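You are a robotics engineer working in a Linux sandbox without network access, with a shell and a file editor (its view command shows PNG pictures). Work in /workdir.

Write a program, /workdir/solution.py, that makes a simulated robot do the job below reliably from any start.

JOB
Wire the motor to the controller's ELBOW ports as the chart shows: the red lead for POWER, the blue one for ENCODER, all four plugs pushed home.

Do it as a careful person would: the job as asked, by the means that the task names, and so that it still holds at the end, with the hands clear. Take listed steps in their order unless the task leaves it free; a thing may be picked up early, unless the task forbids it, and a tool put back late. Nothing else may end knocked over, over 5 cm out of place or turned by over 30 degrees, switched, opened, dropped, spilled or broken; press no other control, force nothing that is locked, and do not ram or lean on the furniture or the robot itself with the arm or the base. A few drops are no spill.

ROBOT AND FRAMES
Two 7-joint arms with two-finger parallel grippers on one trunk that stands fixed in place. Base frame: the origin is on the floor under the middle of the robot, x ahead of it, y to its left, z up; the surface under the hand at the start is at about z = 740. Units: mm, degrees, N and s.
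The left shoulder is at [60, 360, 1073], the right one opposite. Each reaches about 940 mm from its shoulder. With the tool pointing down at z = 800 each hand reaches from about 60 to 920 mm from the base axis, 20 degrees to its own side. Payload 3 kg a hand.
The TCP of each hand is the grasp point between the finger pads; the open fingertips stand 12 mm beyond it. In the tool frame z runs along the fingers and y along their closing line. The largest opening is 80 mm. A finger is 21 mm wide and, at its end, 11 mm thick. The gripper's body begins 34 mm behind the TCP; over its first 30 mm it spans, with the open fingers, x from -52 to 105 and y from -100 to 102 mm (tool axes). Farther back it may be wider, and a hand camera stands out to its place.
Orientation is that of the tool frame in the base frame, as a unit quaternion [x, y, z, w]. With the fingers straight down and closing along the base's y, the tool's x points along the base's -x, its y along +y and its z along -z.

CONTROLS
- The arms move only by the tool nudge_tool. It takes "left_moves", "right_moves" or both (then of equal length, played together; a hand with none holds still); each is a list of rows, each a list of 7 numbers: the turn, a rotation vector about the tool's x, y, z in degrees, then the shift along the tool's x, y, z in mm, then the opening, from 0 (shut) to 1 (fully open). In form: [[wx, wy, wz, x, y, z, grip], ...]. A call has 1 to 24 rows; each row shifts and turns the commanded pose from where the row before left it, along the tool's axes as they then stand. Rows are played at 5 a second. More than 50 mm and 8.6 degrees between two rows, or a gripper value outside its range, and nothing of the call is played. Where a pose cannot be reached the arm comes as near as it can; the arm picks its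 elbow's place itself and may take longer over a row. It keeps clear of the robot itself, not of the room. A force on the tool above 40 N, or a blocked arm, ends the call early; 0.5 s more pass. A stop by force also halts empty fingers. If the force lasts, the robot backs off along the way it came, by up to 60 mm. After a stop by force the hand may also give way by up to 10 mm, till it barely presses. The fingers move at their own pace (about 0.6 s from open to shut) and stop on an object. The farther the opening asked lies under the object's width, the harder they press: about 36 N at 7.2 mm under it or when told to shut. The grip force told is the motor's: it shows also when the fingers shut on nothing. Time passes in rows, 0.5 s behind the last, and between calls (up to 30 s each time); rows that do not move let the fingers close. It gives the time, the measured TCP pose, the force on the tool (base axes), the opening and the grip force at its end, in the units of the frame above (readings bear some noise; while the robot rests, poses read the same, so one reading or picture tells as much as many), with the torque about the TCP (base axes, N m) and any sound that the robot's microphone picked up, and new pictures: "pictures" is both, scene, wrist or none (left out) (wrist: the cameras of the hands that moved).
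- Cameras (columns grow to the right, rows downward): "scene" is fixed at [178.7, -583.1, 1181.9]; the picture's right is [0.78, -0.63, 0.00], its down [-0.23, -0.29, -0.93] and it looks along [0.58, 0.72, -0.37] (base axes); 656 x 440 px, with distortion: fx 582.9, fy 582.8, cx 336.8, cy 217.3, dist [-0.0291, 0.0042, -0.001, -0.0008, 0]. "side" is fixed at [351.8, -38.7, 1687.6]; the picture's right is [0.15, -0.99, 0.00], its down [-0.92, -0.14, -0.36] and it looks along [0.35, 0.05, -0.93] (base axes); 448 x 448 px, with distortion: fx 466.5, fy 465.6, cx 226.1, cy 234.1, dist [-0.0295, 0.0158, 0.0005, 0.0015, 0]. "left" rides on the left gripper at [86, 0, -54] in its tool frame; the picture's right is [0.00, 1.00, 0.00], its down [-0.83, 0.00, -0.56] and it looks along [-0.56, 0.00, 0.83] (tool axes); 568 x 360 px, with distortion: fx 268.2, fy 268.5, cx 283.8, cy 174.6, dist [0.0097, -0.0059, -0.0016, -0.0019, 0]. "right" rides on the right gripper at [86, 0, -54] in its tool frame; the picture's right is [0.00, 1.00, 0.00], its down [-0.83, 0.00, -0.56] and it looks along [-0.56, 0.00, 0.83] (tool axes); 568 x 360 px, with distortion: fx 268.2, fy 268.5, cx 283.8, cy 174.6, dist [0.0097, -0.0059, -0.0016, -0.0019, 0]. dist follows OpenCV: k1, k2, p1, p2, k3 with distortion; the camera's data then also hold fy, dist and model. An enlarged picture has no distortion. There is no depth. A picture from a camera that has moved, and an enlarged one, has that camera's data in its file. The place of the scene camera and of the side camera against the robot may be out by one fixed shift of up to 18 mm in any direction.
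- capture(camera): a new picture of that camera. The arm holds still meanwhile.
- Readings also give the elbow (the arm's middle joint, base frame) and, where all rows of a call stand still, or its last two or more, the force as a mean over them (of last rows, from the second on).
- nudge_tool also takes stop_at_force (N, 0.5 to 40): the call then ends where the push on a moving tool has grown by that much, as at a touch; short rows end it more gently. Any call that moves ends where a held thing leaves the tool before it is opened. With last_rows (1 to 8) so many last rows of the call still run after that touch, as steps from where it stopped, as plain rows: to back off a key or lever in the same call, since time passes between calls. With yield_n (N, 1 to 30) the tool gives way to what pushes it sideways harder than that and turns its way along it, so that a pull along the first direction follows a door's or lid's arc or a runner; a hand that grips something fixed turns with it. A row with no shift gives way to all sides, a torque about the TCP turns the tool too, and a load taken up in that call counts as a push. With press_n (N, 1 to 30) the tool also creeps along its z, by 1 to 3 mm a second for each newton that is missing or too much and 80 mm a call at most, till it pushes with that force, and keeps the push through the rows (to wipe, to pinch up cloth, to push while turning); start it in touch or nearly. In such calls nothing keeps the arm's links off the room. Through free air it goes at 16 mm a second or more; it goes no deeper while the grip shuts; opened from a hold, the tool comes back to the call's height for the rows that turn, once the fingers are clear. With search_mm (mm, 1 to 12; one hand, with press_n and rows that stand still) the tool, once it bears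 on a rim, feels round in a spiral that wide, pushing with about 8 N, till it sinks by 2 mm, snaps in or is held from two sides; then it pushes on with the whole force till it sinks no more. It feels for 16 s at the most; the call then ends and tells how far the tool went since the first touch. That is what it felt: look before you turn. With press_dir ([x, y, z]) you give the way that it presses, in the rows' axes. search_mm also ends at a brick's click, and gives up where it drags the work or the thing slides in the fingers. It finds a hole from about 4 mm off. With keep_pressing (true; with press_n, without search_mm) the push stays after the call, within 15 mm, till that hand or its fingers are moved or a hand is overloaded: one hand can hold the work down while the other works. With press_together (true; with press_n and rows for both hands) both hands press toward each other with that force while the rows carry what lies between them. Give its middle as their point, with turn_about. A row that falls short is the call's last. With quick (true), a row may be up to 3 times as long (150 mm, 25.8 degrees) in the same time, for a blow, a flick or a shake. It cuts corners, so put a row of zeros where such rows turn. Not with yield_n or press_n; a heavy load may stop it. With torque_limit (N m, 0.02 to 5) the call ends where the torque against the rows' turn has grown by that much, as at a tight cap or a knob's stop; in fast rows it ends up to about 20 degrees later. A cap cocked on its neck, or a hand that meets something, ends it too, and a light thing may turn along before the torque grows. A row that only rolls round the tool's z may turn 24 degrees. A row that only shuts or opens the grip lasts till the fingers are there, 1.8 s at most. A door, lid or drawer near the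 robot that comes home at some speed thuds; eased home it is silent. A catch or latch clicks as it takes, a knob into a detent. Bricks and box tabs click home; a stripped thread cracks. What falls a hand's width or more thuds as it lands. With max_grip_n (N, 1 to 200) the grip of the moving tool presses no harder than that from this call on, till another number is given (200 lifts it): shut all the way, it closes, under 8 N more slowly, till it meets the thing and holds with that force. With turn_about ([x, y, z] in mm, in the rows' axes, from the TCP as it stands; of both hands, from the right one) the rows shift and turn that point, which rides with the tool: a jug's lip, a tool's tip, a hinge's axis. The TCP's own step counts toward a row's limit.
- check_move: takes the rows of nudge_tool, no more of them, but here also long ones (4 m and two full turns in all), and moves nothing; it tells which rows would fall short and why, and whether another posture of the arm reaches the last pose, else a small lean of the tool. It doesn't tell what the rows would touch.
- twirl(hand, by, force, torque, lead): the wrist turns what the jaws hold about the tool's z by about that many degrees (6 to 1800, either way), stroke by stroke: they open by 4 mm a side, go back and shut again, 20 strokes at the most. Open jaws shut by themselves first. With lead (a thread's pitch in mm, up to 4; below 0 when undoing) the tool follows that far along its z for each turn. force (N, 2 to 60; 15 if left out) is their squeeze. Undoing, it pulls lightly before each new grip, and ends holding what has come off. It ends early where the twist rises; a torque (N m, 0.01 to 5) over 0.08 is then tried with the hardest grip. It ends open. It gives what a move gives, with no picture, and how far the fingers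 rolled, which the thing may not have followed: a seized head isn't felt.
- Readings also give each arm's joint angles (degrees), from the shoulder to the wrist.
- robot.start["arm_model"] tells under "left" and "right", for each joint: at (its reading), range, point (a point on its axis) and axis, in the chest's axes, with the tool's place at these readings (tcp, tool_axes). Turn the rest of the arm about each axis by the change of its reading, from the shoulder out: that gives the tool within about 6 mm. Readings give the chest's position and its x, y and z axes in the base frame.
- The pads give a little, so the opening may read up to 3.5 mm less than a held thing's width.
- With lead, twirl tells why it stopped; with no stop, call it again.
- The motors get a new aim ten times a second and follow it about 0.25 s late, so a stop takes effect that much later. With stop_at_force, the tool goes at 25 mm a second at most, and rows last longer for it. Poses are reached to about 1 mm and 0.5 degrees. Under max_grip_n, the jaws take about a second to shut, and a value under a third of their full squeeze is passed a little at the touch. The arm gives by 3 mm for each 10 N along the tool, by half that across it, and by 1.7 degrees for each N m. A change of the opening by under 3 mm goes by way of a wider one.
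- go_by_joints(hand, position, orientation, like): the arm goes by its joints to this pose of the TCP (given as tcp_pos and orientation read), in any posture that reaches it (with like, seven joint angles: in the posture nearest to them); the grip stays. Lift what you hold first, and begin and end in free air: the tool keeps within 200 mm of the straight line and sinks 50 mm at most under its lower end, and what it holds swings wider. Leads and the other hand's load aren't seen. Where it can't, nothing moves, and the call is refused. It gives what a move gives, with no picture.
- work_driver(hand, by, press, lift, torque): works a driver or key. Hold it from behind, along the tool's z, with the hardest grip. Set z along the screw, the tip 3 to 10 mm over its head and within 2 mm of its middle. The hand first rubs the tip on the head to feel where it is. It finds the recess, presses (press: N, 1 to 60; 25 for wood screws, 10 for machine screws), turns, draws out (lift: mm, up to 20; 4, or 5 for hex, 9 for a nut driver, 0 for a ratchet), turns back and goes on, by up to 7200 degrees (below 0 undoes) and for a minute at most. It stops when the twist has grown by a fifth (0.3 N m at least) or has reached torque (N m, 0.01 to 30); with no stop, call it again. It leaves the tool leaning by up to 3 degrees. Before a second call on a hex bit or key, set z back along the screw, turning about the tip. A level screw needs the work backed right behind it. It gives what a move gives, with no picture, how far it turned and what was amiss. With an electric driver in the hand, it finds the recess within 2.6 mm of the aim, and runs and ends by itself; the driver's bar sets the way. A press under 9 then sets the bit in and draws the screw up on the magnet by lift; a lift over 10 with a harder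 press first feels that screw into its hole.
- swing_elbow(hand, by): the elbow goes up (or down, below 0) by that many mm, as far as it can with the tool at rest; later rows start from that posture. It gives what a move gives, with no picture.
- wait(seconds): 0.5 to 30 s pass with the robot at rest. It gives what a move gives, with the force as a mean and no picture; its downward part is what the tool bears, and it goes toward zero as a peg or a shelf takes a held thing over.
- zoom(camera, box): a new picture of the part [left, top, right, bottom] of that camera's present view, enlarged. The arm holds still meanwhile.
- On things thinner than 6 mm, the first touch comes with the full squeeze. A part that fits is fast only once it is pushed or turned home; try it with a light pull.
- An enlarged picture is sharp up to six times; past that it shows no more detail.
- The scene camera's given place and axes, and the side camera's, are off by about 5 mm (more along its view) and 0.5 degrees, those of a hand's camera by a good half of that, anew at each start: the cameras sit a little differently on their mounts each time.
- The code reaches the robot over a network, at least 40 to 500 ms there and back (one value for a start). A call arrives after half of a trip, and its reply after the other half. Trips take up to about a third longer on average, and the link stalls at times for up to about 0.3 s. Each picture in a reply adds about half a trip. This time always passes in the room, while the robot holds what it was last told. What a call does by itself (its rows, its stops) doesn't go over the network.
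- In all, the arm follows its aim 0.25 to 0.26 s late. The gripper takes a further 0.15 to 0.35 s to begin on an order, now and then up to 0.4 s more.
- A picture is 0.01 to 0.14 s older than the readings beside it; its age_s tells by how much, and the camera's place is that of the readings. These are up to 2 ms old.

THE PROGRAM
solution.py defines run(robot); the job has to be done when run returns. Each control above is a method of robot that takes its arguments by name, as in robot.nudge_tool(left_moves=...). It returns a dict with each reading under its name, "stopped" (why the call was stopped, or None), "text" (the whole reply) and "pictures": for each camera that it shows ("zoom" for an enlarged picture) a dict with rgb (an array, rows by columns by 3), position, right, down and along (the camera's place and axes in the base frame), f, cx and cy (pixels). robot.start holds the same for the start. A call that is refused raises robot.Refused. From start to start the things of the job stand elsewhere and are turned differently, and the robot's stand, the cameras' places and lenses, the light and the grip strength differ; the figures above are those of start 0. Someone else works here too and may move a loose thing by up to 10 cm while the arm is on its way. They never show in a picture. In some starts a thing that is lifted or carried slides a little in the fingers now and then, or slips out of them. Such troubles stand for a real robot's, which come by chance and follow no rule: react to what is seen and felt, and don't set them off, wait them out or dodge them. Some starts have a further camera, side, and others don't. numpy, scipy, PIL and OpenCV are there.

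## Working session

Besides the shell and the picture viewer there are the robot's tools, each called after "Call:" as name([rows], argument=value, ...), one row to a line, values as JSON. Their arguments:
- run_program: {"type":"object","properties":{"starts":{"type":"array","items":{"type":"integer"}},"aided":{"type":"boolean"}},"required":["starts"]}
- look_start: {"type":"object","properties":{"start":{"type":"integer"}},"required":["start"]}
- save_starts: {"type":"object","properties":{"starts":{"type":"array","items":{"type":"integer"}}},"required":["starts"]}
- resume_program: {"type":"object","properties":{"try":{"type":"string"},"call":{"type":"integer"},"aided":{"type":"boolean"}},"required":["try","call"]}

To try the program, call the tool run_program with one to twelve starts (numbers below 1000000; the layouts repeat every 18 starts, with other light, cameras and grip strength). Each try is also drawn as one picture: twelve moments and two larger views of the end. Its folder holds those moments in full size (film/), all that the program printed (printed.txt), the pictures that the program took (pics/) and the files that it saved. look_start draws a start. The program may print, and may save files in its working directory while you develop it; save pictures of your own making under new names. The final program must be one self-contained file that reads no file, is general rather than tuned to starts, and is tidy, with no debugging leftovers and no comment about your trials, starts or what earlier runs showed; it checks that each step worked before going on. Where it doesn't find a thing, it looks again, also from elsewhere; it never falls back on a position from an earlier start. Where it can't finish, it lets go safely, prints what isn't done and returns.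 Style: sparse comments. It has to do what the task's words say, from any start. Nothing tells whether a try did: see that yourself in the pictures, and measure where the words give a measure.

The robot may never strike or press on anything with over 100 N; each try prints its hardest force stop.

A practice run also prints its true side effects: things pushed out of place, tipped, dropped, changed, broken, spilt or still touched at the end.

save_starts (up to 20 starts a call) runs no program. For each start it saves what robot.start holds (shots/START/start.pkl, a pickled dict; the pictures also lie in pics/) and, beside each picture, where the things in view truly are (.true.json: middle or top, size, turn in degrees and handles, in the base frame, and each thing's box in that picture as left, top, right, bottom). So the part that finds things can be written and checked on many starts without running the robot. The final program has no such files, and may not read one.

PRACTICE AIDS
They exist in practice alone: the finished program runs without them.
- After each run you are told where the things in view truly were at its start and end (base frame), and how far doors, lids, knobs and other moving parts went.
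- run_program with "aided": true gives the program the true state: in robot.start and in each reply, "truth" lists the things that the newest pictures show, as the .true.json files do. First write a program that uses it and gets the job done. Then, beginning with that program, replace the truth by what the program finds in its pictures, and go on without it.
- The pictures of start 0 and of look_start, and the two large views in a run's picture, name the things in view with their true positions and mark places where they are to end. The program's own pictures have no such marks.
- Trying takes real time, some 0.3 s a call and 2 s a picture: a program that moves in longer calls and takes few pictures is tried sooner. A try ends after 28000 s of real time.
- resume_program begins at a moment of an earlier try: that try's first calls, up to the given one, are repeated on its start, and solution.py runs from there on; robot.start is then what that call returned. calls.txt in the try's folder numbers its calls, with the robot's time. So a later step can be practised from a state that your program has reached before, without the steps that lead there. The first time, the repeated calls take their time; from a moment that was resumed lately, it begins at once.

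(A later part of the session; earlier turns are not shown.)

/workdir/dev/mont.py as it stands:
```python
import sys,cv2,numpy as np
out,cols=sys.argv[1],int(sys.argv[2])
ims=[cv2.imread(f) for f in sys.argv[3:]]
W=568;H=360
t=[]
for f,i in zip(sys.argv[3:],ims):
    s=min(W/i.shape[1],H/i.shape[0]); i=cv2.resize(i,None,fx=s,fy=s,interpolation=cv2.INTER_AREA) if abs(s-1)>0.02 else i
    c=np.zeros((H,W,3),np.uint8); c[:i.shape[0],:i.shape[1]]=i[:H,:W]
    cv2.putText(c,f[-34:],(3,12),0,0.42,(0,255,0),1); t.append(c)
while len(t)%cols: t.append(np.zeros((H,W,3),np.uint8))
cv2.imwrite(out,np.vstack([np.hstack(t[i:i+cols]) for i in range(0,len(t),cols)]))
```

View /workdir/v/m.png

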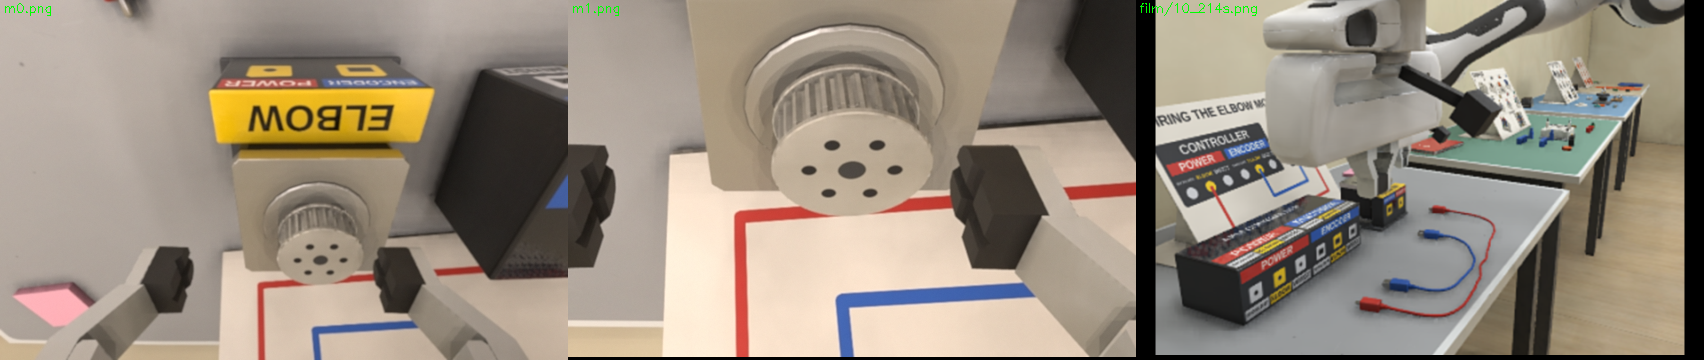

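```bash
cd /workdir && ls && ls dev runs | head -120 && cat dev/vision.py
```

```text
dev
pics
py
runs
shots
solution.py
start0
v
dev:
base.py
e1.py
e2.py
e3.py
e4.py
e5.py
e6.py
e7.py
fit1.py
fit2.py
lay.py
mont.py
tv1.py
util.py
vision.py

runs:
002_start0
003_start0
004_start0
005_start0
005_start1
005_start2
005_start3
005_start4
005_start5
005_start6
005_start7
005_start8
006_start10
006_start11
006_start12
006_start13
006_start14
006_start15
006_start16
006_start17
006_start9
007_start3
008_start1
009_start1
010_start1
"""Wires the elbow motor to the controller: blue lead for ENCODER, red lead for POWER.

The hand cameras find the yellow ELBOW ports and the plugs by fitting their outlines. Each plug
is picked from above, measured in the fingers, lined up with its port and pushed home.
"""
import math
from dataclasses import dataclass

import cv2
import numpy as np
from scipy import ndimage
from scipy.spatial.transform import Rotation

UP = np.array([0.0, 0.0, 1.0])

# Sizes in mm. A plug's frame has x toward its tip and z up.
TABLE_Z = 740.0
PORT_HEIGHT = 40.0
PORT_HALF, PORT_CORNER = 12.0, 2.9
PLUG_HALF, PLUG_EDGE = np.array([15.0, 8.0, 7.0]), 1.8
TIP_LENGTH = {'red': 9.0, 'blue': 12.0}


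def turn(yaw=0.0, pitch=0.0, roll=0.0):
    return Rotation.from_euler('ZYX', [yaw, pitch, roll], degrees=True).as_matrix()


def yaw_of(axes):
    return math.degrees(math.atan2(axes[1, 0], axes[0, 0]))


def wrap(angle):
    return (angle + 180.0) % 360.0 - 180.0


def angle_between(a, b):
    return math.degrees(Rotation.from_matrix(a.T @ b).magnitude())


def unit(v):
    return v / (np.linalg.norm(v, axis=-1, keepdims=True) + 1e-12)


@dataclass
class Pose:
    at: np.ndarray
    axes: np.ndarray

    def __matmul__(self, other):
        return Pose(self.at + self.axes @ other.at, self.axes @ other.axes)

    def inverse(self):
        return Pose(-self.axes.T @ self.at, self.axes.T)

    def point(self, local):
        return self.at + np.asarray(local, float) @ self.axes.T

    def local(self, point):
        return (np.asarray(point, float) - self.at) @ self.axes

    def shifted(self, by):
        return Pose(self.at + by, self.axes)

    @property
    def yaw(self):
        return yaw_of(self.axes)


# ---------------------------------------------------------------- pictures

class View:
    def __init__(self, picture):
        self.rgb = cv2.GaussianBlur(picture['rgb'].astype(np.float32), (0, 0), 0.6)
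        self.height, self.width = self.rgb.shape[:2]
        self.eye = np.array(picture['position'], float)
        self.axes = np.stack([unit(np.array(picture[k], float)) for k in ('right', 'down', 'along')], 1)
        self.focal = np.array([picture['f'], picture.get('fy', picture['f'])], float)
        self.centre = np.array([picture['cx'], picture['cy']], float)
        dist = picture.get('dist')
        self.dist = np.zeros(5) if dist is None else np.array(dist, float)

    def project(self, points):
        local = (np.asarray(points, float) - self.eye) @ self.axes
        x, y = (np.clip(local[..., i] / np.maximum(local[..., 2], 1.0), -3, 3) for i in (0, 1))
        k1, k2, p1, p2 = self.dist[:4]
        r2 = np.minimum(x * x + y * y, 3.0)
        gain = 1 + k1 * r2 + k2 * r2 * r2
        bent = np.stack([x * gain + 2 * p1 * x * y + p2 * (r2 + 2 * x * x),
                         y * gain + 2 * p2 * x * y + p1 * (r2 + 2 * y * y)], -1)
        return bent * self.focal + self.centre

    def rays(self, pixels):
        flat = (np.asarray(pixels, float).reshape(-1, 1, 2) - self.centre) / self.focal
        flat = cv2.undistortPoints(flat, np.eye(3), self.dist)[:, 0]
        return unit(np.c_[flat, np.ones(len(flat))] @ self.axes.T)

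    def on_plane(self, rays, point, normal):
        return self.eye + rays * (((point - self.eye) @ normal) / (rays @ normal))[:, None]

    def scale(self, point):
        """Pixels per mm at a point."""
        return self.focal[0] / max((point - self.eye) @ self.axes[:, 2], 1.0)

    def shows(self, points, margin=0.0):
        uv = self.project(points)
        return np.all((uv >= margin) & (uv <= np.array([self.width, self.height]) - 1 - margin), axis=-1)

    def sample(self, image, points):
        uv = self.project(points)
        return ndimage.map_coordinates(image.astype(np.float32), [uv[..., 1], uv[..., 0]], order=1)

    def mask(self, colour):
        r, g, b = np.moveaxis(self.rgb, 2, 0)
        if colour == 'red':
            return (r - np.maximum(g, b) > 0.3 * r + 6) & (g - b < 0.25 * r)
        if colour == 'blue':
            return (b - r > 0.3 * b + 8) & (b - g > 0.16 * b + 4)
        return (np.minimum(r, g) - b > 0.3 * r + 8) & (g > 0.62 * r) & (g < 1.15 * r)

    def outline(self, mask, reach=4.0, most=300):
        """Rays through the outer edge of a blob, placed to a fraction of a pixel."""
        contours, _ = cv2.findContours(mask.astype(np.uint8), cv2.RETR_EXTERNAL, cv2.CHAIN_APPROX_NONE)
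        points = max(contours, key=len)[:, 0].astype(float)
        tangent = unit(ndimage.gaussian_filter1d(points, 2.5, axis=0, order=1, mode='wrap'))
        normal = np.stack([-tangent[:, 1], tangent[:, 0]], 1)
        inside = np.all((points > reach) & (points < np.array([self.width, self.height]) - 1 - reach), axis=1)
        stride = 1 + inside.sum() // most
        points, normal = points[inside][::stride], normal[inside][::stride]
        if len(points) < 12:
            return None
        steps = np.linspace(-reach, reach, 33)
        uv = (points[:, None] + steps[None, :, None] * normal[:, None]).astype(np.float32)
        profile = cv2.remap(self.rgb, uv[..., 0], uv[..., 1], cv2.INTER_LINEAR)
        near, far = profile[:, :3].mean(1, keepdims=True), profile[:, -3:].mean(1, keepdims=True)
        share = ((profile - far) * (near - far)).sum(2) / (((near - far) ** 2).sum(2) + 1e-6)
        offset = -reach + (steps[1] - steps[0]) * (np.clip(share, 0, 1).sum(1) - 0.5)
        return self.rays(points + offset[:, None] * normal)


def blobs(mask, least):
    labels, count = ndimage.label(mask)
    sizes = np.bincount(labels.ravel())
    return [labels == i for i in range(1, count + 1) if sizes[i] >= least]


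def robust_fit(misses, start, spreads, scales):
    """Reweighted least squares from coarse to fine; spreads say how far each value may leave its start."""
    start = np.array(start, float)
    x, prior = start.copy(), 1.0 / np.array(spreads, float) ** 2
    for scale in scales:
        for _ in range(12):
            e = misses(x)
            jacobian = np.stack([(misses(x + d) - e) / 1e-3 for d in np.eye(len(x)) * 1e-3], 1)
            weighted = jacobian.T / (scale ** 2 + e ** 2)
            step = np.linalg.solve(weighted @ jacobian + np.diag(prior + 1e-2), -weighted @ e - prior * (x - start))
            x += step * min(1.0, 10.0 / (np.abs(step).max() + 1e-9))
            if np.abs(step).max() < 0.03 * scale:
                break
    return x


# ---------------------------------------------------------------- ports

def square_misses(view, rays, pose):
    local = pose.local(view.on_plane(rays, pose.at, pose.axes[:, 0]))[:, 1:]
    d = np.abs(local) - PORT_HALF + PORT_CORNER
    return np.linalg.norm(np.maximum(d, 0), axis=1) + np.minimum(d.max(1), 0) - PORT_CORNER, local


def yellow_spots(view):
    """Rough places of yellow patches that have a port's size and a hole."""
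    spots = []
    for blob in blobs(view.mask('yellow'), 25):
        rows, cols = np.nonzero(cv2.dilate(blob.astype(np.uint8), np.ones((2, 2))))
        rays = view.rays(np.c_[cols, rows])
        if rays[:, 2].max() > -0.05:
            continue
        at = view.on_plane(unit(rays.mean(0))[None], UP * (TABLE_Z + PORT_HEIGHT), UP)[0]
        ahead = unit((at - view.eye) * [1, 1, 0])
        patch = view.on_plane(rays, at, ahead) - at
        wide, high = np.ptp(patch @ np.cross(UP, ahead)), np.ptp(patch[:, 2])
        if 9 < wide < 36 and 17 < high < 42:
            spots.append(at)
    return spots


def fit_port(view, near, yaw):
    """The yellow square nearest to a place: (pose with x into the port, lead colour), or None."""
    scale, target = view.scale(near), view.project(near)
    found = blobs(view.mask('yellow'), 100 * scale ** 2)
    if not found:
        return None
    middles = [np.array(ndimage.center_of_mass(ndimage.binary_fill_holes(b))[::-1]) for b in found]
    best = int(np.argmin([np.linalg.norm(m - target) for m in middles]))
    rays = view.outline(found[best])
    if rays is None:
        return None
    start = view.eye + view.rays(middles[best])[0] * np.linalg.norm(near - view.eye)

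    def pose(x):
        return Pose(x[:3], turn(*x[3:]))

    x = robust_fit(lambda x: square_misses(view, rays, pose(x))[0], [*start, yaw, 0, 0],
                   [99, 99, 99, 99, 0.15, 0.15], (3.0, 0.6, 0.6 / scale + 0.05))
    misses, local = square_misses(view, rays, pose(x))
    good = np.abs(misses) < 0.15 + 0.7 / scale
    sectors = np.unique((np.arctan2(local[good, 0], local[good, 1]) // (math.pi / 12)).astype(int))
    if good.mean() < 0.75 or len(sectors) < 19 or abs(x[2] - TABLE_Z - PORT_HEIGHT) > 15:
        return None
    corners = pose(x).point([[0, y, z] for y in (-5.2, 5.2) for z in (-3.4, 3.4)])
    round_hole = view.sample(found[best], corners).mean() > 0.5
    return Pose(x[:3], turn(x[3])), 'red' if round_hole else 'blue'


# ---------------------------------------------------------------- plugs

def box_misses(view, rays, pose, half):
    """By how far each ray passes outside the plug's rounded body."""
    rays, eye = rays @ pose.axes, pose.local(view.eye)
    u = unit(np.cross(rays, [0.31, 0.91, 0.27]))
    fan = np.linspace(0, math.pi, 14, endpoint=False)[None, :, None]
    normals = np.concatenate([unit(np.cross(rays[:, None], np.eye(3)[None])),
                              np.cos(fan) * u[:, None] + np.sin(fan) * np.cross(rays, u)[:, None]], 1)
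    return (np.abs(normals @ eye) - np.abs(normals) @ (half - PLUG_EDGE)).max(1) - PLUG_EDGE


def body_blob(view, colour, near):
    """The thick part of a lead nearest to a place: its plug without the cable."""
    mask, scale = view.mask(colour), view.scale(near)
    mask = cv2.morphologyEx(mask.astype(np.uint8), cv2.MORPH_CLOSE, np.ones((3, 3))) > 0
    for hole in blobs(ndimage.binary_fill_holes(mask) & ~mask, 1):
        if hole.sum() < 60 * scale ** 2:
            mask |= hole
    cores = blobs(ndimage.distance_transform_edt(mask) > 5.0 * scale, 4 * scale ** 2)
    if not cores:
        return None
    target = view.project(near)[::-1]
    core = min(cores, key=lambda c: np.linalg.norm(np.array(ndimage.center_of_mass(c)) - target))
    body = mask & (ndimage.distance_transform_edt(~core) < 9.0 * scale)
    return max(blobs(body, 1), key=np.sum), core


def fit_body(view, rays, start, spreads, half=PLUG_HALF):
    """Fits the body's pose to an outline; returns it with the share of the outline that it explains."""
    scale = view.scale(start.at)

    def pose(x):
        return start @ Pose(x[:3], turn(*x[3:]))

    x = robust_fit(lambda x: box_misses(view, rays, pose(x), half), np.zeros(6),
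                   spreads, (1.5, 0.4, 0.6 / scale + 0.05))
    return pose(x), float(np.mean(np.abs(box_misses(view, rays, pose(x), half)) < 0.15 + 0.7 / scale))


def fit_lying_plug(view, colour, near):
    """The pose of a plug that lies near a place on the table, or None."""
    found = body_blob(view, colour, near)
    rays = view.outline(found[0]) if found else None
    if rays is None:
        return None
    rows, cols = np.nonzero(found[1])
    core = view.on_plane(view.rays(np.c_[cols, rows][::5]), UP * (TABLE_Z + PLUG_HALF[2]), UP)
    fits = [fit_body(view, rays, Pose(core.mean(0), turn(yaw)), [30, 30, 1.5, 100, 0.7, 0.5])
            for yaw in (0, 45, 90, 135)]
    pose, share = max(fits, key=lambda fit: fit[1])
    mask = view.mask(colour)
    line = np.array([[x, 0, 0] for x in (20, 22, 24, 26, 28, 30)], float)
    ahead, behind = view.sample(mask, pose.point(line)).mean(), view.sample(mask, pose.point(-line)).mean()
    if ahead > behind:
        pose = pose @ Pose(np.zeros(3), turn(180))
    return pose, share, ahead, behind


def fit_held_plug(view, colour, expected, half=PLUG_HALF):
    """The pose of the plug between the fingers, or None."""
    found = body_blob(view, colour, expected.at)
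    rays = view.outline(found[0]) if found else None
    if rays is None:
        return None
    fits = [fit_body(view, rays, expected @ Pose(np.zeros(3), turn(0, pitch)), [10, 10, 10, 0.15, 30, 0.15], half)
            for pitch in (0, -12, 12)]
    return max(fits, key=lambda fit: fit[1])
```

```bash
cd /workdir && cat dev/base.py && cat dev/e6.py && cat dev/util.py dev/lay.py
```

```text
import math, pickle
import cv2
import numpy as np
from scipy.spatial.transform import Rotation as Rot
np.set_printoptions(precision=2,suppress=True,linewidth=160)

DOWN = np.diag([-1.0, 1.0, -1.0])

def attitude(yaw=0.0, tilt=0.0):
    return Rot.from_euler('ZY', [yaw, -tilt], degrees=True).as_matrix() @ DOWN

def heading(yaw):
    a = math.radians(yaw)
    return np.array([math.cos(a), math.sin(a), 0]), np.array([-math.sin(a), math.cos(a), 0])

class Bot:
    def __init__(self, robot):
        self.r = robot
        self.last = robot.start
        self.grip = {h: min(1.0, robot.start[h + '_gripper_width'] / 80) for h in ('left', 'right')}
        self.cmd = {h: self.pose(h) for h in ('left', 'right')}
    def pose(self, h):
        return np.array(self.last[h + '_tcp_pos'], float), Rot.from_quat(self.last[h + '_orientation']).as_matrix()
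    def rows(self, h, p, R, step=40, turn=7):
        p0, R0 = self.cmd[h]
        w = Rot.from_matrix(R0.T @ R).as_rotvec()
        n = max(1, math.ceil(np.linalg.norm(p - p0) / step), math.ceil(np.degrees(np.linalg.norm(w)) / turn))
        out = []
        for i in range(n):
            Ri = R0 @ Rot.from_rotvec(w * i / n).as_matrix()
            out.append([*np.degrees(w / n), *(Ri.T @ (p - p0) / n), self.grip[h]])
        return [[float(v) for v in r] for r in out]
    def move(self, h, p, R=None, step=30, turn=7, **kw):
        p = np.array(p, float)
        R = self.cmd[h][1] if R is None else R
        rows = self.rows(h, p, R, step, turn)
        kw.setdefault('pictures', 'none')
        self.cmd[h] = (p, R)
        for i in range(0, len(rows), 24):
            self.last = self.r.nudge_tool(**{h + '_moves': rows[i:i + 24]}, **kw)
            if self.last['stopped']:
                print('stopped', self.last['stopped'])
                self.cmd[h] = self.pose(h)
                break
        q, Q = self.pose(h)
        print(self.last['time'], h, 'to', np.round(p, 1), 'err', np.round(q - p, 1), np.round(np.degrees(Rot.from_matrix(Q @ R.T).as_rotvec()), 2), 'F', self.last[h + '_ft_force'], self.last[h + '_gripper_width'], [l for l in self.last['text'].split('\n') if 'ound' in l])
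        return self.last
    def shift(self, h, d, **kw):
        return self.move(h, self.cmd[h][0] + d, **kw)
    def settle(self, h, p, tol=0.5):
        for i in range(5):
            e = p - self.pose(h)[0]
            if np.linalg.norm(e) < tol: break
            self.shift(h, e * 0.8)
        print('settled', self.pose(h)[0] - p)
    def set_grip(self, h, g, **kw):
        self.grip[h] = g
        self.last = self.r.nudge_tool(**{h + '_moves': [[0, 0, 0, 0, 0, 0, g]]}, pictures='none', **kw)
        print('grip', self.last[h + '_gripper_width'], self.last[h + '_gripper_force'])
    def shot(self, cam, name, box=None):
        r = self.r.zoom(camera=cam, box=[int(v) for v in box]) if box is not None else self.r.capture(camera=cam)
        pic = r['pictures']['zoom' if box is not None else cam]
        d = dict(pic); d['state'] = {k: v for k, v in self.last.items() if k not in ('pictures',)}; d['truth'] = r.get('truth')
        pickle.dump(d, open(name + '.pkl', 'wb'))
        cv2.imwrite(name + '.png', pic['rgb'][:, :, ::-1])
        return pic

def project(pic, P):
    d = np.asarray(P, float) - pic['position']
    z = d @ pic['along']
    return np.stack([pic['cx'] + pic['f'] * (d @ pic['right']) / z, pic['cy'] + pic.get('fy', pic['f']) * (d @ pic['down']) / z], -1)

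def around(pic, P, w):
    u, v = project(pic, P)
    H, W = pic['rgb'].shape[:2]
    h = w * H / W
    l = np.clip(u - w / 2, 0, W - w); t = np.clip(v - h / 2, 0, H - h)
    return [l, t, l + w, t + h]

import builtins
def print(*a):
    with open('log.txt', 'a') as f: builtins.print(*a, file=f)
P_ = builtins.print
def tool(b, h): return Pose(*b.pose(h))
def zoom(b, h, name, P, mm):
    pic = b.r.capture(camera=h)['pictures'][h]
    w = max(95, mm * View(pic).scale(P))
    return View(b.shot(h, name, around(pic, P, w)))
def plug_in(b, h, colour, near, pnear, yaw, tag, tilt=12, gz=755.5, side=85, off=(0, 0)):
    b.grip[h] = 0.4
    b.move(h, np.r_[b.pose(h)[0][:2], 900], attitude())
    b.move(h, np.r_[near[:2], 900], attitude(yaw[0], tilt))
    b.move(h, near + [0, 0, 55])
    plug = fit_lying_plug(zoom(b, h, tag + '0', near, 90), colour, near)[0]
    f, l = heading(plug.yaw)
    T = np.r_[(plug.at - 4 * f)[:2], gz]
    b.move(h, T + [0, 0, 15], attitude(plug.yaw, tilt), step=10)
    b.move(h, T + [0, 0, 2], step=4); b.settle(h, T)
    b.set_grip(h, 0)
    held = tool(b, h).inverse() @ plug
    def look(name):
        r = fit_held_plug(zoom(b, h, name, (tool(b, h) @ held).at, 55), colour, tool(b, h) @ held)
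        q = tool(b, h).inverse() @ r[0]; R0 = attitude(0, tilt)
        P_(name, R0 @ q.at, Rot.from_matrix(R0 @ q.axes).as_euler('ZYX', degrees=True), round(r[1], 2), b.last[h + '_gripper_width'])
        return q
    held = look(tag + '1')
    b.shift(h, [0, 0, 35], step=10)
    f, l = heading(yaw[1])
    b.move(h, pnear - 60 * f + side * l + [0, 0, gz - 747], attitude(yaw[1], tilt), step=15)
    held = look(tag + '2')
    port, c = fit_port(zoom(b, h, tag + '3', pnear, 60), pnear, yaw[1])
    P_('port', port.at, port.yaw, c)
    R = attitude(yaw[1], tilt)
    T = port.at - (15 + TIP_LENGTH[colour]) * f - R @ held.at + off[0] * l + [0, 0, off[1]]
    b.move(h, T - 25 * f, R, step=10); b.settle(h, T - 25 * f); look(tag + '6')
    b.move(h, T - 3 * f, R, step=5); b.settle(h, T - 3 * f, 0.4)
    out = []
    for i in range(30):
        d = b.pose(h)[0] - T
        b.shift(h, f - (0.4 * ((d @ l) * l + [0, 0, d[2]]) if d @ f < 1 else 0))
        F = np.array(b.last[h + '_ft_force']); d = b.pose(h)[0] - T
        out.append(f'{d @ f:.1f},{d @ l:.1f},{d[2]:.1f}:{F @ f:.0f},{F @ l:.0f},{F[2]:.0f}' + ''.join(x for x in b.last['text'].split('\n') if 'ound' in x or 'lick' in x))
        if F @ f < -22: break
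    P_(' | '.join(out))
    look(tag + '4')
    out = []
    for i in range(12):
        b.shift(h, -f)
        F = np.array(b.last[h + '_ft_force']); d = b.pose(h)[0] - T
        out.append(f'{d @ f:.1f}:{F @ f:.0f}')
        if F @ f > 3: break
    P_('pull', ' | '.join(out))
    b.shift(h, 3 * f)
    b.set_grip(h, 0.35)
    b.shift(h, [0, 0, 40], step=10)
    zoom(b, h, tag + '5', port.at - 15 * f, 90)
    b.shift(h, [0, 0, 80])

def run(robot):
    b = Bot(robot)
    b.move('right', [520, -350, 1000], attitude())
    f, l = heading(1)
    plug_in(b, 'left', 'blue', np.array([642, 113, 747.]), np.array([833, 160, 780.]) - 60 * f - 72 * l, (13, 1), 'a')
    b.move('left', [520, 350, 1000], attitude())
    plug_in(b, 'right', 'red', np.array([740, -228, 747.]), np.array([845, -111, 780.]) - 60 * f - 25 * l, (13, 1), 'b', side=-85)
    M = np.array([845, -111, 852.])
    b.grip['right'] = 1
    b.move('right', M + [60, 0, 110], attitude(1, -20)); zoom(b, 'right', 'm0', M - [0, 0, 30], 260)
    b.move('right', M + [10, -70, 60], attitude(61, 20)); zoom(b, 'right', 'm1', M - [0, 0, 50], 260)
import pickle,numpy as np,cv2
from scipy.spatial.transform import Rotation as Rot
np.set_printoptions(precision=2,suppress=True,linewidth=160)
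def L(n): return pickle.load(open(n+'.pkl','rb'))
def ray(p,uv):
    uv=np.asarray(uv,float).reshape(-1,2)
    x=(uv[:,0]-p['cx'])/p['f']; y=(uv[:,1]-p['cy'])/p.get('fy',p['f'])
    if p.get('dist') is not None:
        q=cv2.undistortPoints(np.stack([x,y],1)[:,None],np.eye(3),np.asarray(p['dist'],float))[:,0]; x,y=q.T
    return x[:,None]*p['right']+y[:,None]*p['down']+p['along']
def hit(p,uv,P,n):
    d=ray(p,uv); n=np.asarray(n,float); t=((np.asarray(P)-p['position'])@n)/(d@n)
    return p['position']+t[:,None]*d
def rect(p,P,ax,ay,w,h,s):
    X,Y=np.meshgrid(np.arange(-w/2,w/2,1/s),np.arange(-h/2,h/2,1/s))
    Q=np.asarray(P)+X[...,None]*np.asarray(ax)+Y[...,None]*np.asarray(ay)
    d=Q-p['position']; z=d@p['along']
    u=p['cx']+p['f']*(d@p['right'])/z; v=p['cy']+p.get('fy',p['f'])*(d@p['down'])/z
    return cv2.remap(p['rgb'],u.astype('f'),v.astype('f'),cv2.INTER_LINEAR)[...,::-1].copy()
def grid(im,w,h,s,step=10):
    for x in np.arange(-200,201,step):
        u=int(round((x+w/2)*s)); v=int(round((x+h/2)*s))
        if 0<=u<im.shape[1]: im[:,u]=im[:,u]*0.6+np.array([0,100,0]); cv2.putText(im,str(x),(u+1,10),0,0.33,(0,255,0))
        if 0<=v<im.shape[0]: im[v]=im[v]*0.6+np.array([0,100,0]); cv2.putText(im,str(x),(1,v-1),0,0.33,(0,255,0))
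    return im
from util import *
import glob,json
LAY={}
for i in range(18):
    d=glob.glob(f'/workdir/runs/00[56]_start{i}')[0]
    T={}
    for n in ('sl','sr'):
        for t in L(d+'/'+n)['truth']: T[(t['name'],tuple(t['centre']))]=t
    LAY[i]=dict(dir=d,things=list(T.values()))
def hd(y):
    a=np.radians(y); return np.array([np.cos(a),np.sin(a)]),np.array([-np.sin(a),np.cos(a)])
if __name__=='__main__':
  for i,l in LAY.items():
    c=[t for t in l['things'] if 'controller' in t['name']][0]; m=[t for t in l['things'] if 'motor' in t['name']][0]
    fc,lc=hd(c['yaw']+90); fm,lm=hd(m['yaw']+90)
    C=np.array(c['centre'][:2]); M=np.array(m['centre'][:2])
    port=M-60*fm+25*lm
    k=C-60*fc-150*lc; k2=k+120*fc
    a=np.array([(k-port)@fm,(k-port)@lm]); b=np.array([(k2-port)@fm,(k2-port)@lm])
    pc=C-60*fc-72*lc; km=M-60*fm+52*lm
    print(i,'yaw c,m',c['yaw']+90,m['yaw']+90,'ctl corner in motor-enc frame',a,b,'| motor corner in ctl-enc frame',np.array([(km-pc)@fc,(km-pc)@lc]),'dist',np.linalg.norm(pc-port).round())
```

View /workdir/start0/pics/000_scene.png

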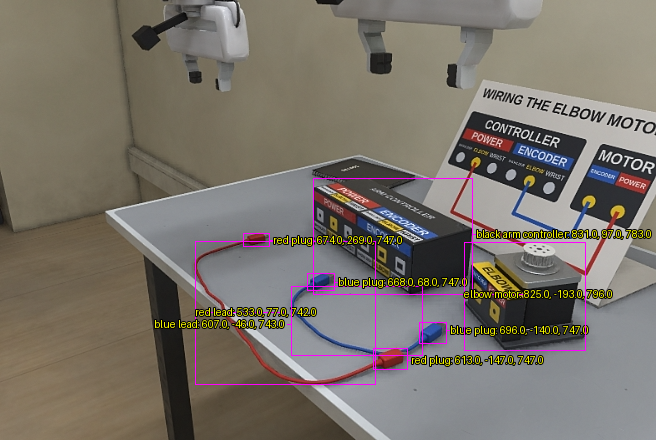

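```bash
cd /workdir && ./py dev/lay.py && ls runs/005_start3 runs/010_start1 && cat shots/3/pics/000_scene.true.json 2>/dev/null | head -c 3000; ls shots/3 shots/3/pics; python3 dev/mont.py v/m.png 2 runs/005_start3/sl.png runs/005_start3/sr.png runs/005_start7/sl.png runs/005_start7/sr.png
```

```text
0 yaw c,m -7.0 -25.0 ctl corner in motor-enc frame [-67.83  79.17] [ 46.29 116.25] | motor corner in ctl-enc frame [  48.39 -148.57] dist 179.0
1 yaw c,m 1.0 1.0 ctl corner in motor-enc frame [-7.27 96.17] [112.73  96.17] | motor corner in ctl-enc frame [   7.27 -147.17] dist 174.0
2 yaw c,m 5.0 -6.0 ctl corner in motor-enc frame [14.74 64.1 ] [132.54  87.  ] | motor corner in ctl-enc frame [ -21.55 -111.6 ] dist 141.0
3 yaw c,m 1.0 -20.0 ctl corner in motor-enc frame [-95.59  18.38] [16.44 61.38] | motor corner in ctl-enc frame [  92.33 -104.21] dist 154.0
4 yaw c,m 5.0 7.0 ctl corner in motor-enc frame [16.86 64.26] [136.79  60.08] | motor corner in ctl-enc frame [ -15.55 -115.83] dist 144.0
5 yaw c,m -7.0 -16.0 ctl corner in motor-enc frame [-50.88  53.92] [67.64 72.7 ] | motor corner in ctl-enc frame [  46.04 -112.55] dist 145.0
6 yaw c,m -12.0 -23.0 ctl corner in motor-enc frame [-45.17  66.97] [72.62 89.87] | motor corner in ctl-enc frame [  36.72 -125.85] dist 156.0
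7 yaw c,m -2.0 -14.0 ctl corner in motor-enc frame [-106.1    28.59] [11.28 53.54] | motor corner in ctl-enc frame [ 103.45 -101.62] dist 161.0
8 yaw c,m -22.0 -24.0 ctl corner in motor-enc frame [-96.32  63.47] [23.61 67.65] | motor corner in ctl-enc frame [  94.99 -117.81] dist 173.0
9 yaw c,m 0.0 -13.0 ctl corner in motor-enc frame [-46.82  50.92] [70.11 77.91] | motor corner in ctl-enc frame [  40.24 -111.84] dist 142.0
10 yaw c,m -13.0 2.0 ctl corner in motor-enc frame [-55.9  100.46] [60.01 69.4 ] | motor corner in ctl-enc frame [  73.01 -134.49] dist 179.0
11 yaw c,m -16.0 -4.0 ctl corner in motor-enc frame [-16.02 101.35] [101.36  76.4 ] | motor corner in ctl-enc frame [  31.13 -147.4 ] dist 178.0
12 yaw c,m 4.0 -4.0 ctl corner in motor-enc frame [-9.21 84.62] [109.63 101.32] | motor corner in ctl-enc frame [   1.1  -136.34] dist 163.0
13 yaw c,m 6.0 2.0 ctl corner in motor-enc frame [-20.19  85.42] [99.52 93.79] | motor corner in ctl-enc frame [  16.06 -137.68] dist 165.0
14 yaw c,m 0.0 4.0 ctl corner in motor-enc frame [-28.7   68.41] [91.01 60.04] | motor corner in ctl-enc frame [  31.52 -117.31] dist 148.0
15 yaw c,m -9.0 -1.0 ctl corner in motor-enc frame [10.27 89.38] [129.1   72.68] | motor corner in ctl-enc frame [  -1.49 -141.2 ] dist 168.0
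16 yaw c,m 10.0 -20.0 ctl corner in motor-enc frame [-34.26  78.89] [ 69.67 138.89] | motor corner in ctl-enc frame [   3.72 -140.06] dist 164.0
17 yaw c,m 4.0 2.0 ctl corner in motor-enc frame [36.33 82.07] [156.26  86.26] | motor corner in ctl-enc frame [ -38.23 -131.77] dist 164.0
runs/005_start3:
calls.txt
film
film.png
pics
printed.txt
sl.pkl
sl.png
solution.py
sr.pkl
sr.png

runs/010_start1:
calls.txt
film
film.png
log.txt
m0.pkl
m0.png
m1.pkl
m1.png
pics
printed.txt
solution.py
{"time_s": 0.0, "things": [{"name": "red lead", "centre": [564.0, -2.0, 743.0], "corners": [[637.0, 214.0, 747.0], [551.0, 195.0, 742.0], [578.0, -192.0, 742.0], [668.0, -205.0, 747.0]], "top_z": 747.0, "box": [277, 255, 461, 412]}, {"name": "red plug", "centre": [660.0, 215.0, 747.0], "size": [16.0, 15.0, 50.0], "yaw": -86.0, "tilt": 90, "foot_top_z": [740.0, 755.0], "box": [248, 371, 280, 392]}, {"name": "red plug", "centre": [690.0, -204.0, 747.0], "size": [16.0, 15.0, 50.0], "yaw": -86.0, "tilt": 90, "foot_top_z": [740.0, 755.0], "box": [390, 247, 415, 259]}, {"name": "blue lead", "centre": [620.0, -50.0, 743.0], "corners": [[634.0, 66.0, 747.0], [592.0, 36.0, 743.0], [652.0, -134.0, 743.0], [703.0, -132.0, 747.0]], "top_z": 747.0, "box": [345, 265, 411, 339]}, {"name": "blue plug", "centre": [657.0, 74.0, 747.0], "size": [16.0, 15.0, 53.0], "yaw": -71.0, "tilt": 90, "foot_top_z": [740.0, 755.0], "box": [311, 323, 347, 339]}, {"name": "blue plug", "centre": [726.0, -124.0, 747.0], "size": [16.0, 15.0, 53.0], "yaw": -71.0, "tilt": 90, "foot_top_z": [740.0, 755.0], "box": [349, 258, 378, 271]}, {"name": "black arm controller", "centre": [805.0, 143.0, 783.0], "size": [300.0, 120.0, 87.0], "yaw": -89.0, "tilt": 0, "foot_top_z": [740.0, 827.0], "box": [111, 229, 314, 390]}]}shots/3:
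pics
start.pkl

shots/3/pics:
000_left.json
000_left.png
000_left.true.json
000_right.json
000_right.png
000_right.true.json
000_scene.json
000_scene.png
000_scene.true.json
000_side.json
000_side.png
000_side.true.json
```

View /workdir/v/m.png

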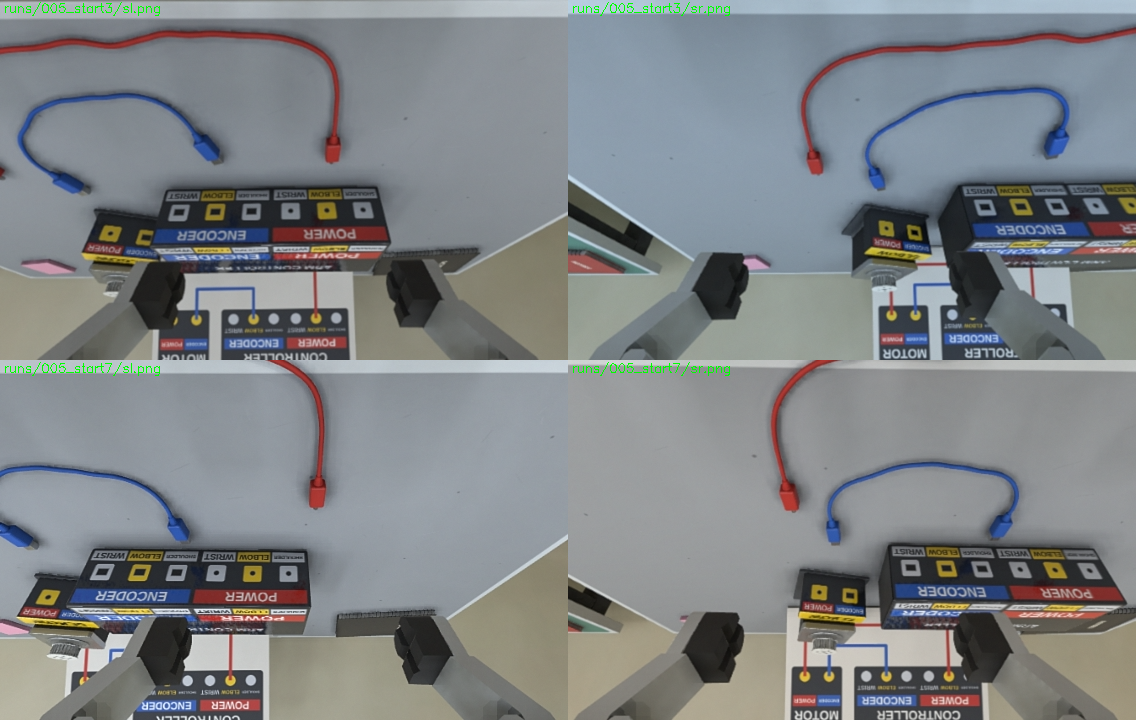

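```bash
cd /workdir && cat runs/009_start1/printed.txt | cut -c1-900 | head -30; cat dev/tv1.py; cat runs/008_start1/printed.txt | cut -c1-700 | grep '|'
```

```text
a1 [  2.03   1.98 -13.47] [-0.11 -1.16  0.15] 0.68 15.1
a2 [  3.45   2.06 -13.66] [-0.32 -2.09  0.27] 0.67 15.1
port [777.98  86.55 775.52] 0.6589154196689452 blue
a6 [  2.29   1.83 -13.81] [-0.59 -1.18  0.29] 0.74 15.1
-2.6,0.3,0.0:1,0,-0 | -1.1,-0.3,-0.1:-1,-0,1 | 0.4,0.2,0.3:1,-1,-0 | 1.6,-0.3,-0.3:0,0,0 | 1.7,-0.3,-0.1:1,-0,-0 | 2.8,0.3,-0.7:-1,1,-3 | 3.3,-0.2,-0.6:-5,4,-4 | 3.7,-0.3,-1.0:-9,5,-2 | 5.6,-0.6,-0.4:-6,3,-4 | 5.7,-0.6,-0.4:-8,3,-3 | 6.7,-1.0,-0.4:-10,2,-3 | 7.1,-1.4,-0.3:-10,2,-3 | 8.0,-1.3,0.1:-10,3,-2 | 9.9,-1.8,0.2:-9,1,-3 | 10.8,-1.7,0.6:-12,1,1 | 12.1,-2.4,1.1:-10,1,0 | 12.2,-2.4,1.0:-12,2,-1 | 13.5,-2.8,1.4:-10,-0,0 | 14.7,-2.8,1.4:-12,1,0 | 14.7,-2.8,1.4:-11,0,-1 | 14.9,-2.7,1.3:-14,0,2 | 16.9,-3.4,2.0:-11,-1,1 | 17.0,-3.4,2.0:-15,0,2 | 18.1,-4.1,2.3:-1,0,-1 | 18.1,-4.1,2.3:-4,-0,-2 | 18.1,-4.1,2.3:-8,3,2 | 18.1,-4.1,2.3:-8,3,2 | 18.1,-4.1,2.3:-11,1,2 | 18.6,-4.3,2.1:-15,2,3 | 18.8,-4.3,2.1:-13,2,1
a4 [  0.35   2.   -17.32] [-0.15 24.63  0.22] 0.53 15.1
pull 18.8:-14 | 18.9:-8 | 18.9:-7 | 18.9:-6 | 18.8:1 | 18.8:4
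b1 [ 2.65 -0.19 -9.99] [-0.32 -1.39  0.3 ] 0.67 15.4
b2 [ 2.53 -1.04 -9.92] [-0.54 -1.49  0.26] 0.76 15.4
port [ 784.91 -137.56  777.15] 2.642120342939688 red
b6 [  3.08  -0.94 -10.1 ] [-0.63 -0.76  0.23] 0.74 15.4
-1.6,0.0,0.9:-1,-1,0 | -0.9,0.4,-0.5:-1,-0,0 | 0.4,-0.4,-0.4:-1,-1,1 | 0.4,-0.3,-0.3:-2,-2,-0 | 1.2,-0.6,-0.5:-3,-2,-1 | 2.0,-0.5,-0.3:-3,-2,-1 | 3.2,-0.4,-0.5:-5,-3,1 | 3.6,-0.4,-0.3:-9,-3,1 | 4.6,-0.6,-0.3:-10,-5,2 | 4.8,-0.6,-0.3:-11,-5,2 | 5.9,-0.4,-0.4:-9,-3,1 | 6.7,-0.4,-0.3:-9,-5,0 | 8.0,-0.6,-0.4:-9,-4,2 | 8.5,-0.6,-0.4:-8,-3,1 | 8.8,-0.6,-0.3:-14,-4,2 | 8.9,-0.6,-0.3:-17,-6,2 | 8.9,-0.6,-0.3:-20,-5,4 | 8.9,-0.6,-0.3:-23,-6,5
b4 [  0.94  -0.36 -15.27] [-0.34 34.81  0.27] 0.48 15.4
pull 8.9:-20 | 8.9:-17 | 8.9:-13 | 8.9:-10 | 8.9:-7 | 8.9:-2 | 8.8:2 | 8.8:6
from util import *
import vision as V, time
from lay import LAY
def draw(view,pose,half=V.PLUG_HALF):
    im=view.rgb[...,::-1].astype('u1').copy()
    vv,uu=np.mgrid[:im.shape[0],:im.shape[1]]
    m=V.box_misses(view,view.rays(np.c_[uu.ravel(),vv.ravel()]),pose,half).reshape(vv.shape)<0
    cs,_=cv2.findContours(m.astype('u1'),0,1); cv2.drawContours(im,cs,-1,(0,255,0),1); return im
if __name__=='__main__':
    d='/workdir/runs/003_start0/'
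    for k in range(7):
        v=V.View(L(d+f'm{k}'))
        for s in (-25,25):
            t=time.time(); r=V.fit_port(v,np.array([769.3,-168.3,780])+s*V.turn(-25)[:,1],0)
            print(k,r and (r[0].at,round(r[0].yaw,2),r[1]),round(time.time()-t,2))
    for k in range(6):
        v=V.View(L(d+f'p{k}')); t=time.time()
        r=V.fit_lying_plug(v,'blue' if k<3 else 'red',np.array([696,-140,747.] if k<3 else [613,-147,747.]))
        print(k,r[0].at,Rot.from_matrix(r[0].axes).as_euler('ZYX',degrees=True),r[1:],round(time.time()-t,2))
    d='/workdir/runs/004_start0/'; ims=[]
    for k in range(5):
        p=L(d+f'g{k}'); v=V.View(p); s=p['state']; T=V.Pose(np.array(s['right_tcp_pos']),Rot.from_quat(s['right_orientation']).as_matrix())
        R0=V.turn(0,-15)@np.diag([-1,1,-1.]); H=V.Pose(R0.T@[5,0,-8],R0.T); t=time.time()
        r=V.fit_held_plug(v,'blue',T@H); h=T.inverse()@r[0]
        print(k,R0@h.at,Rot.from_matrix(R0@h.axes).as_euler('ZYX',degrees=True),r[1],round(time.time()-t,2)); ims.append(draw(v,r[0]))
    cv2.imwrite('/workdir/v/m.png',np.hstack(ims[:3]))
    for i,l in LAY.items():
        print(i,[[ (int(a[0]),int(a[1])) for a in V.yellow_spots(V.View(L(l['dir']+'/'+n)))] for n in ('sl','sr')])
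```

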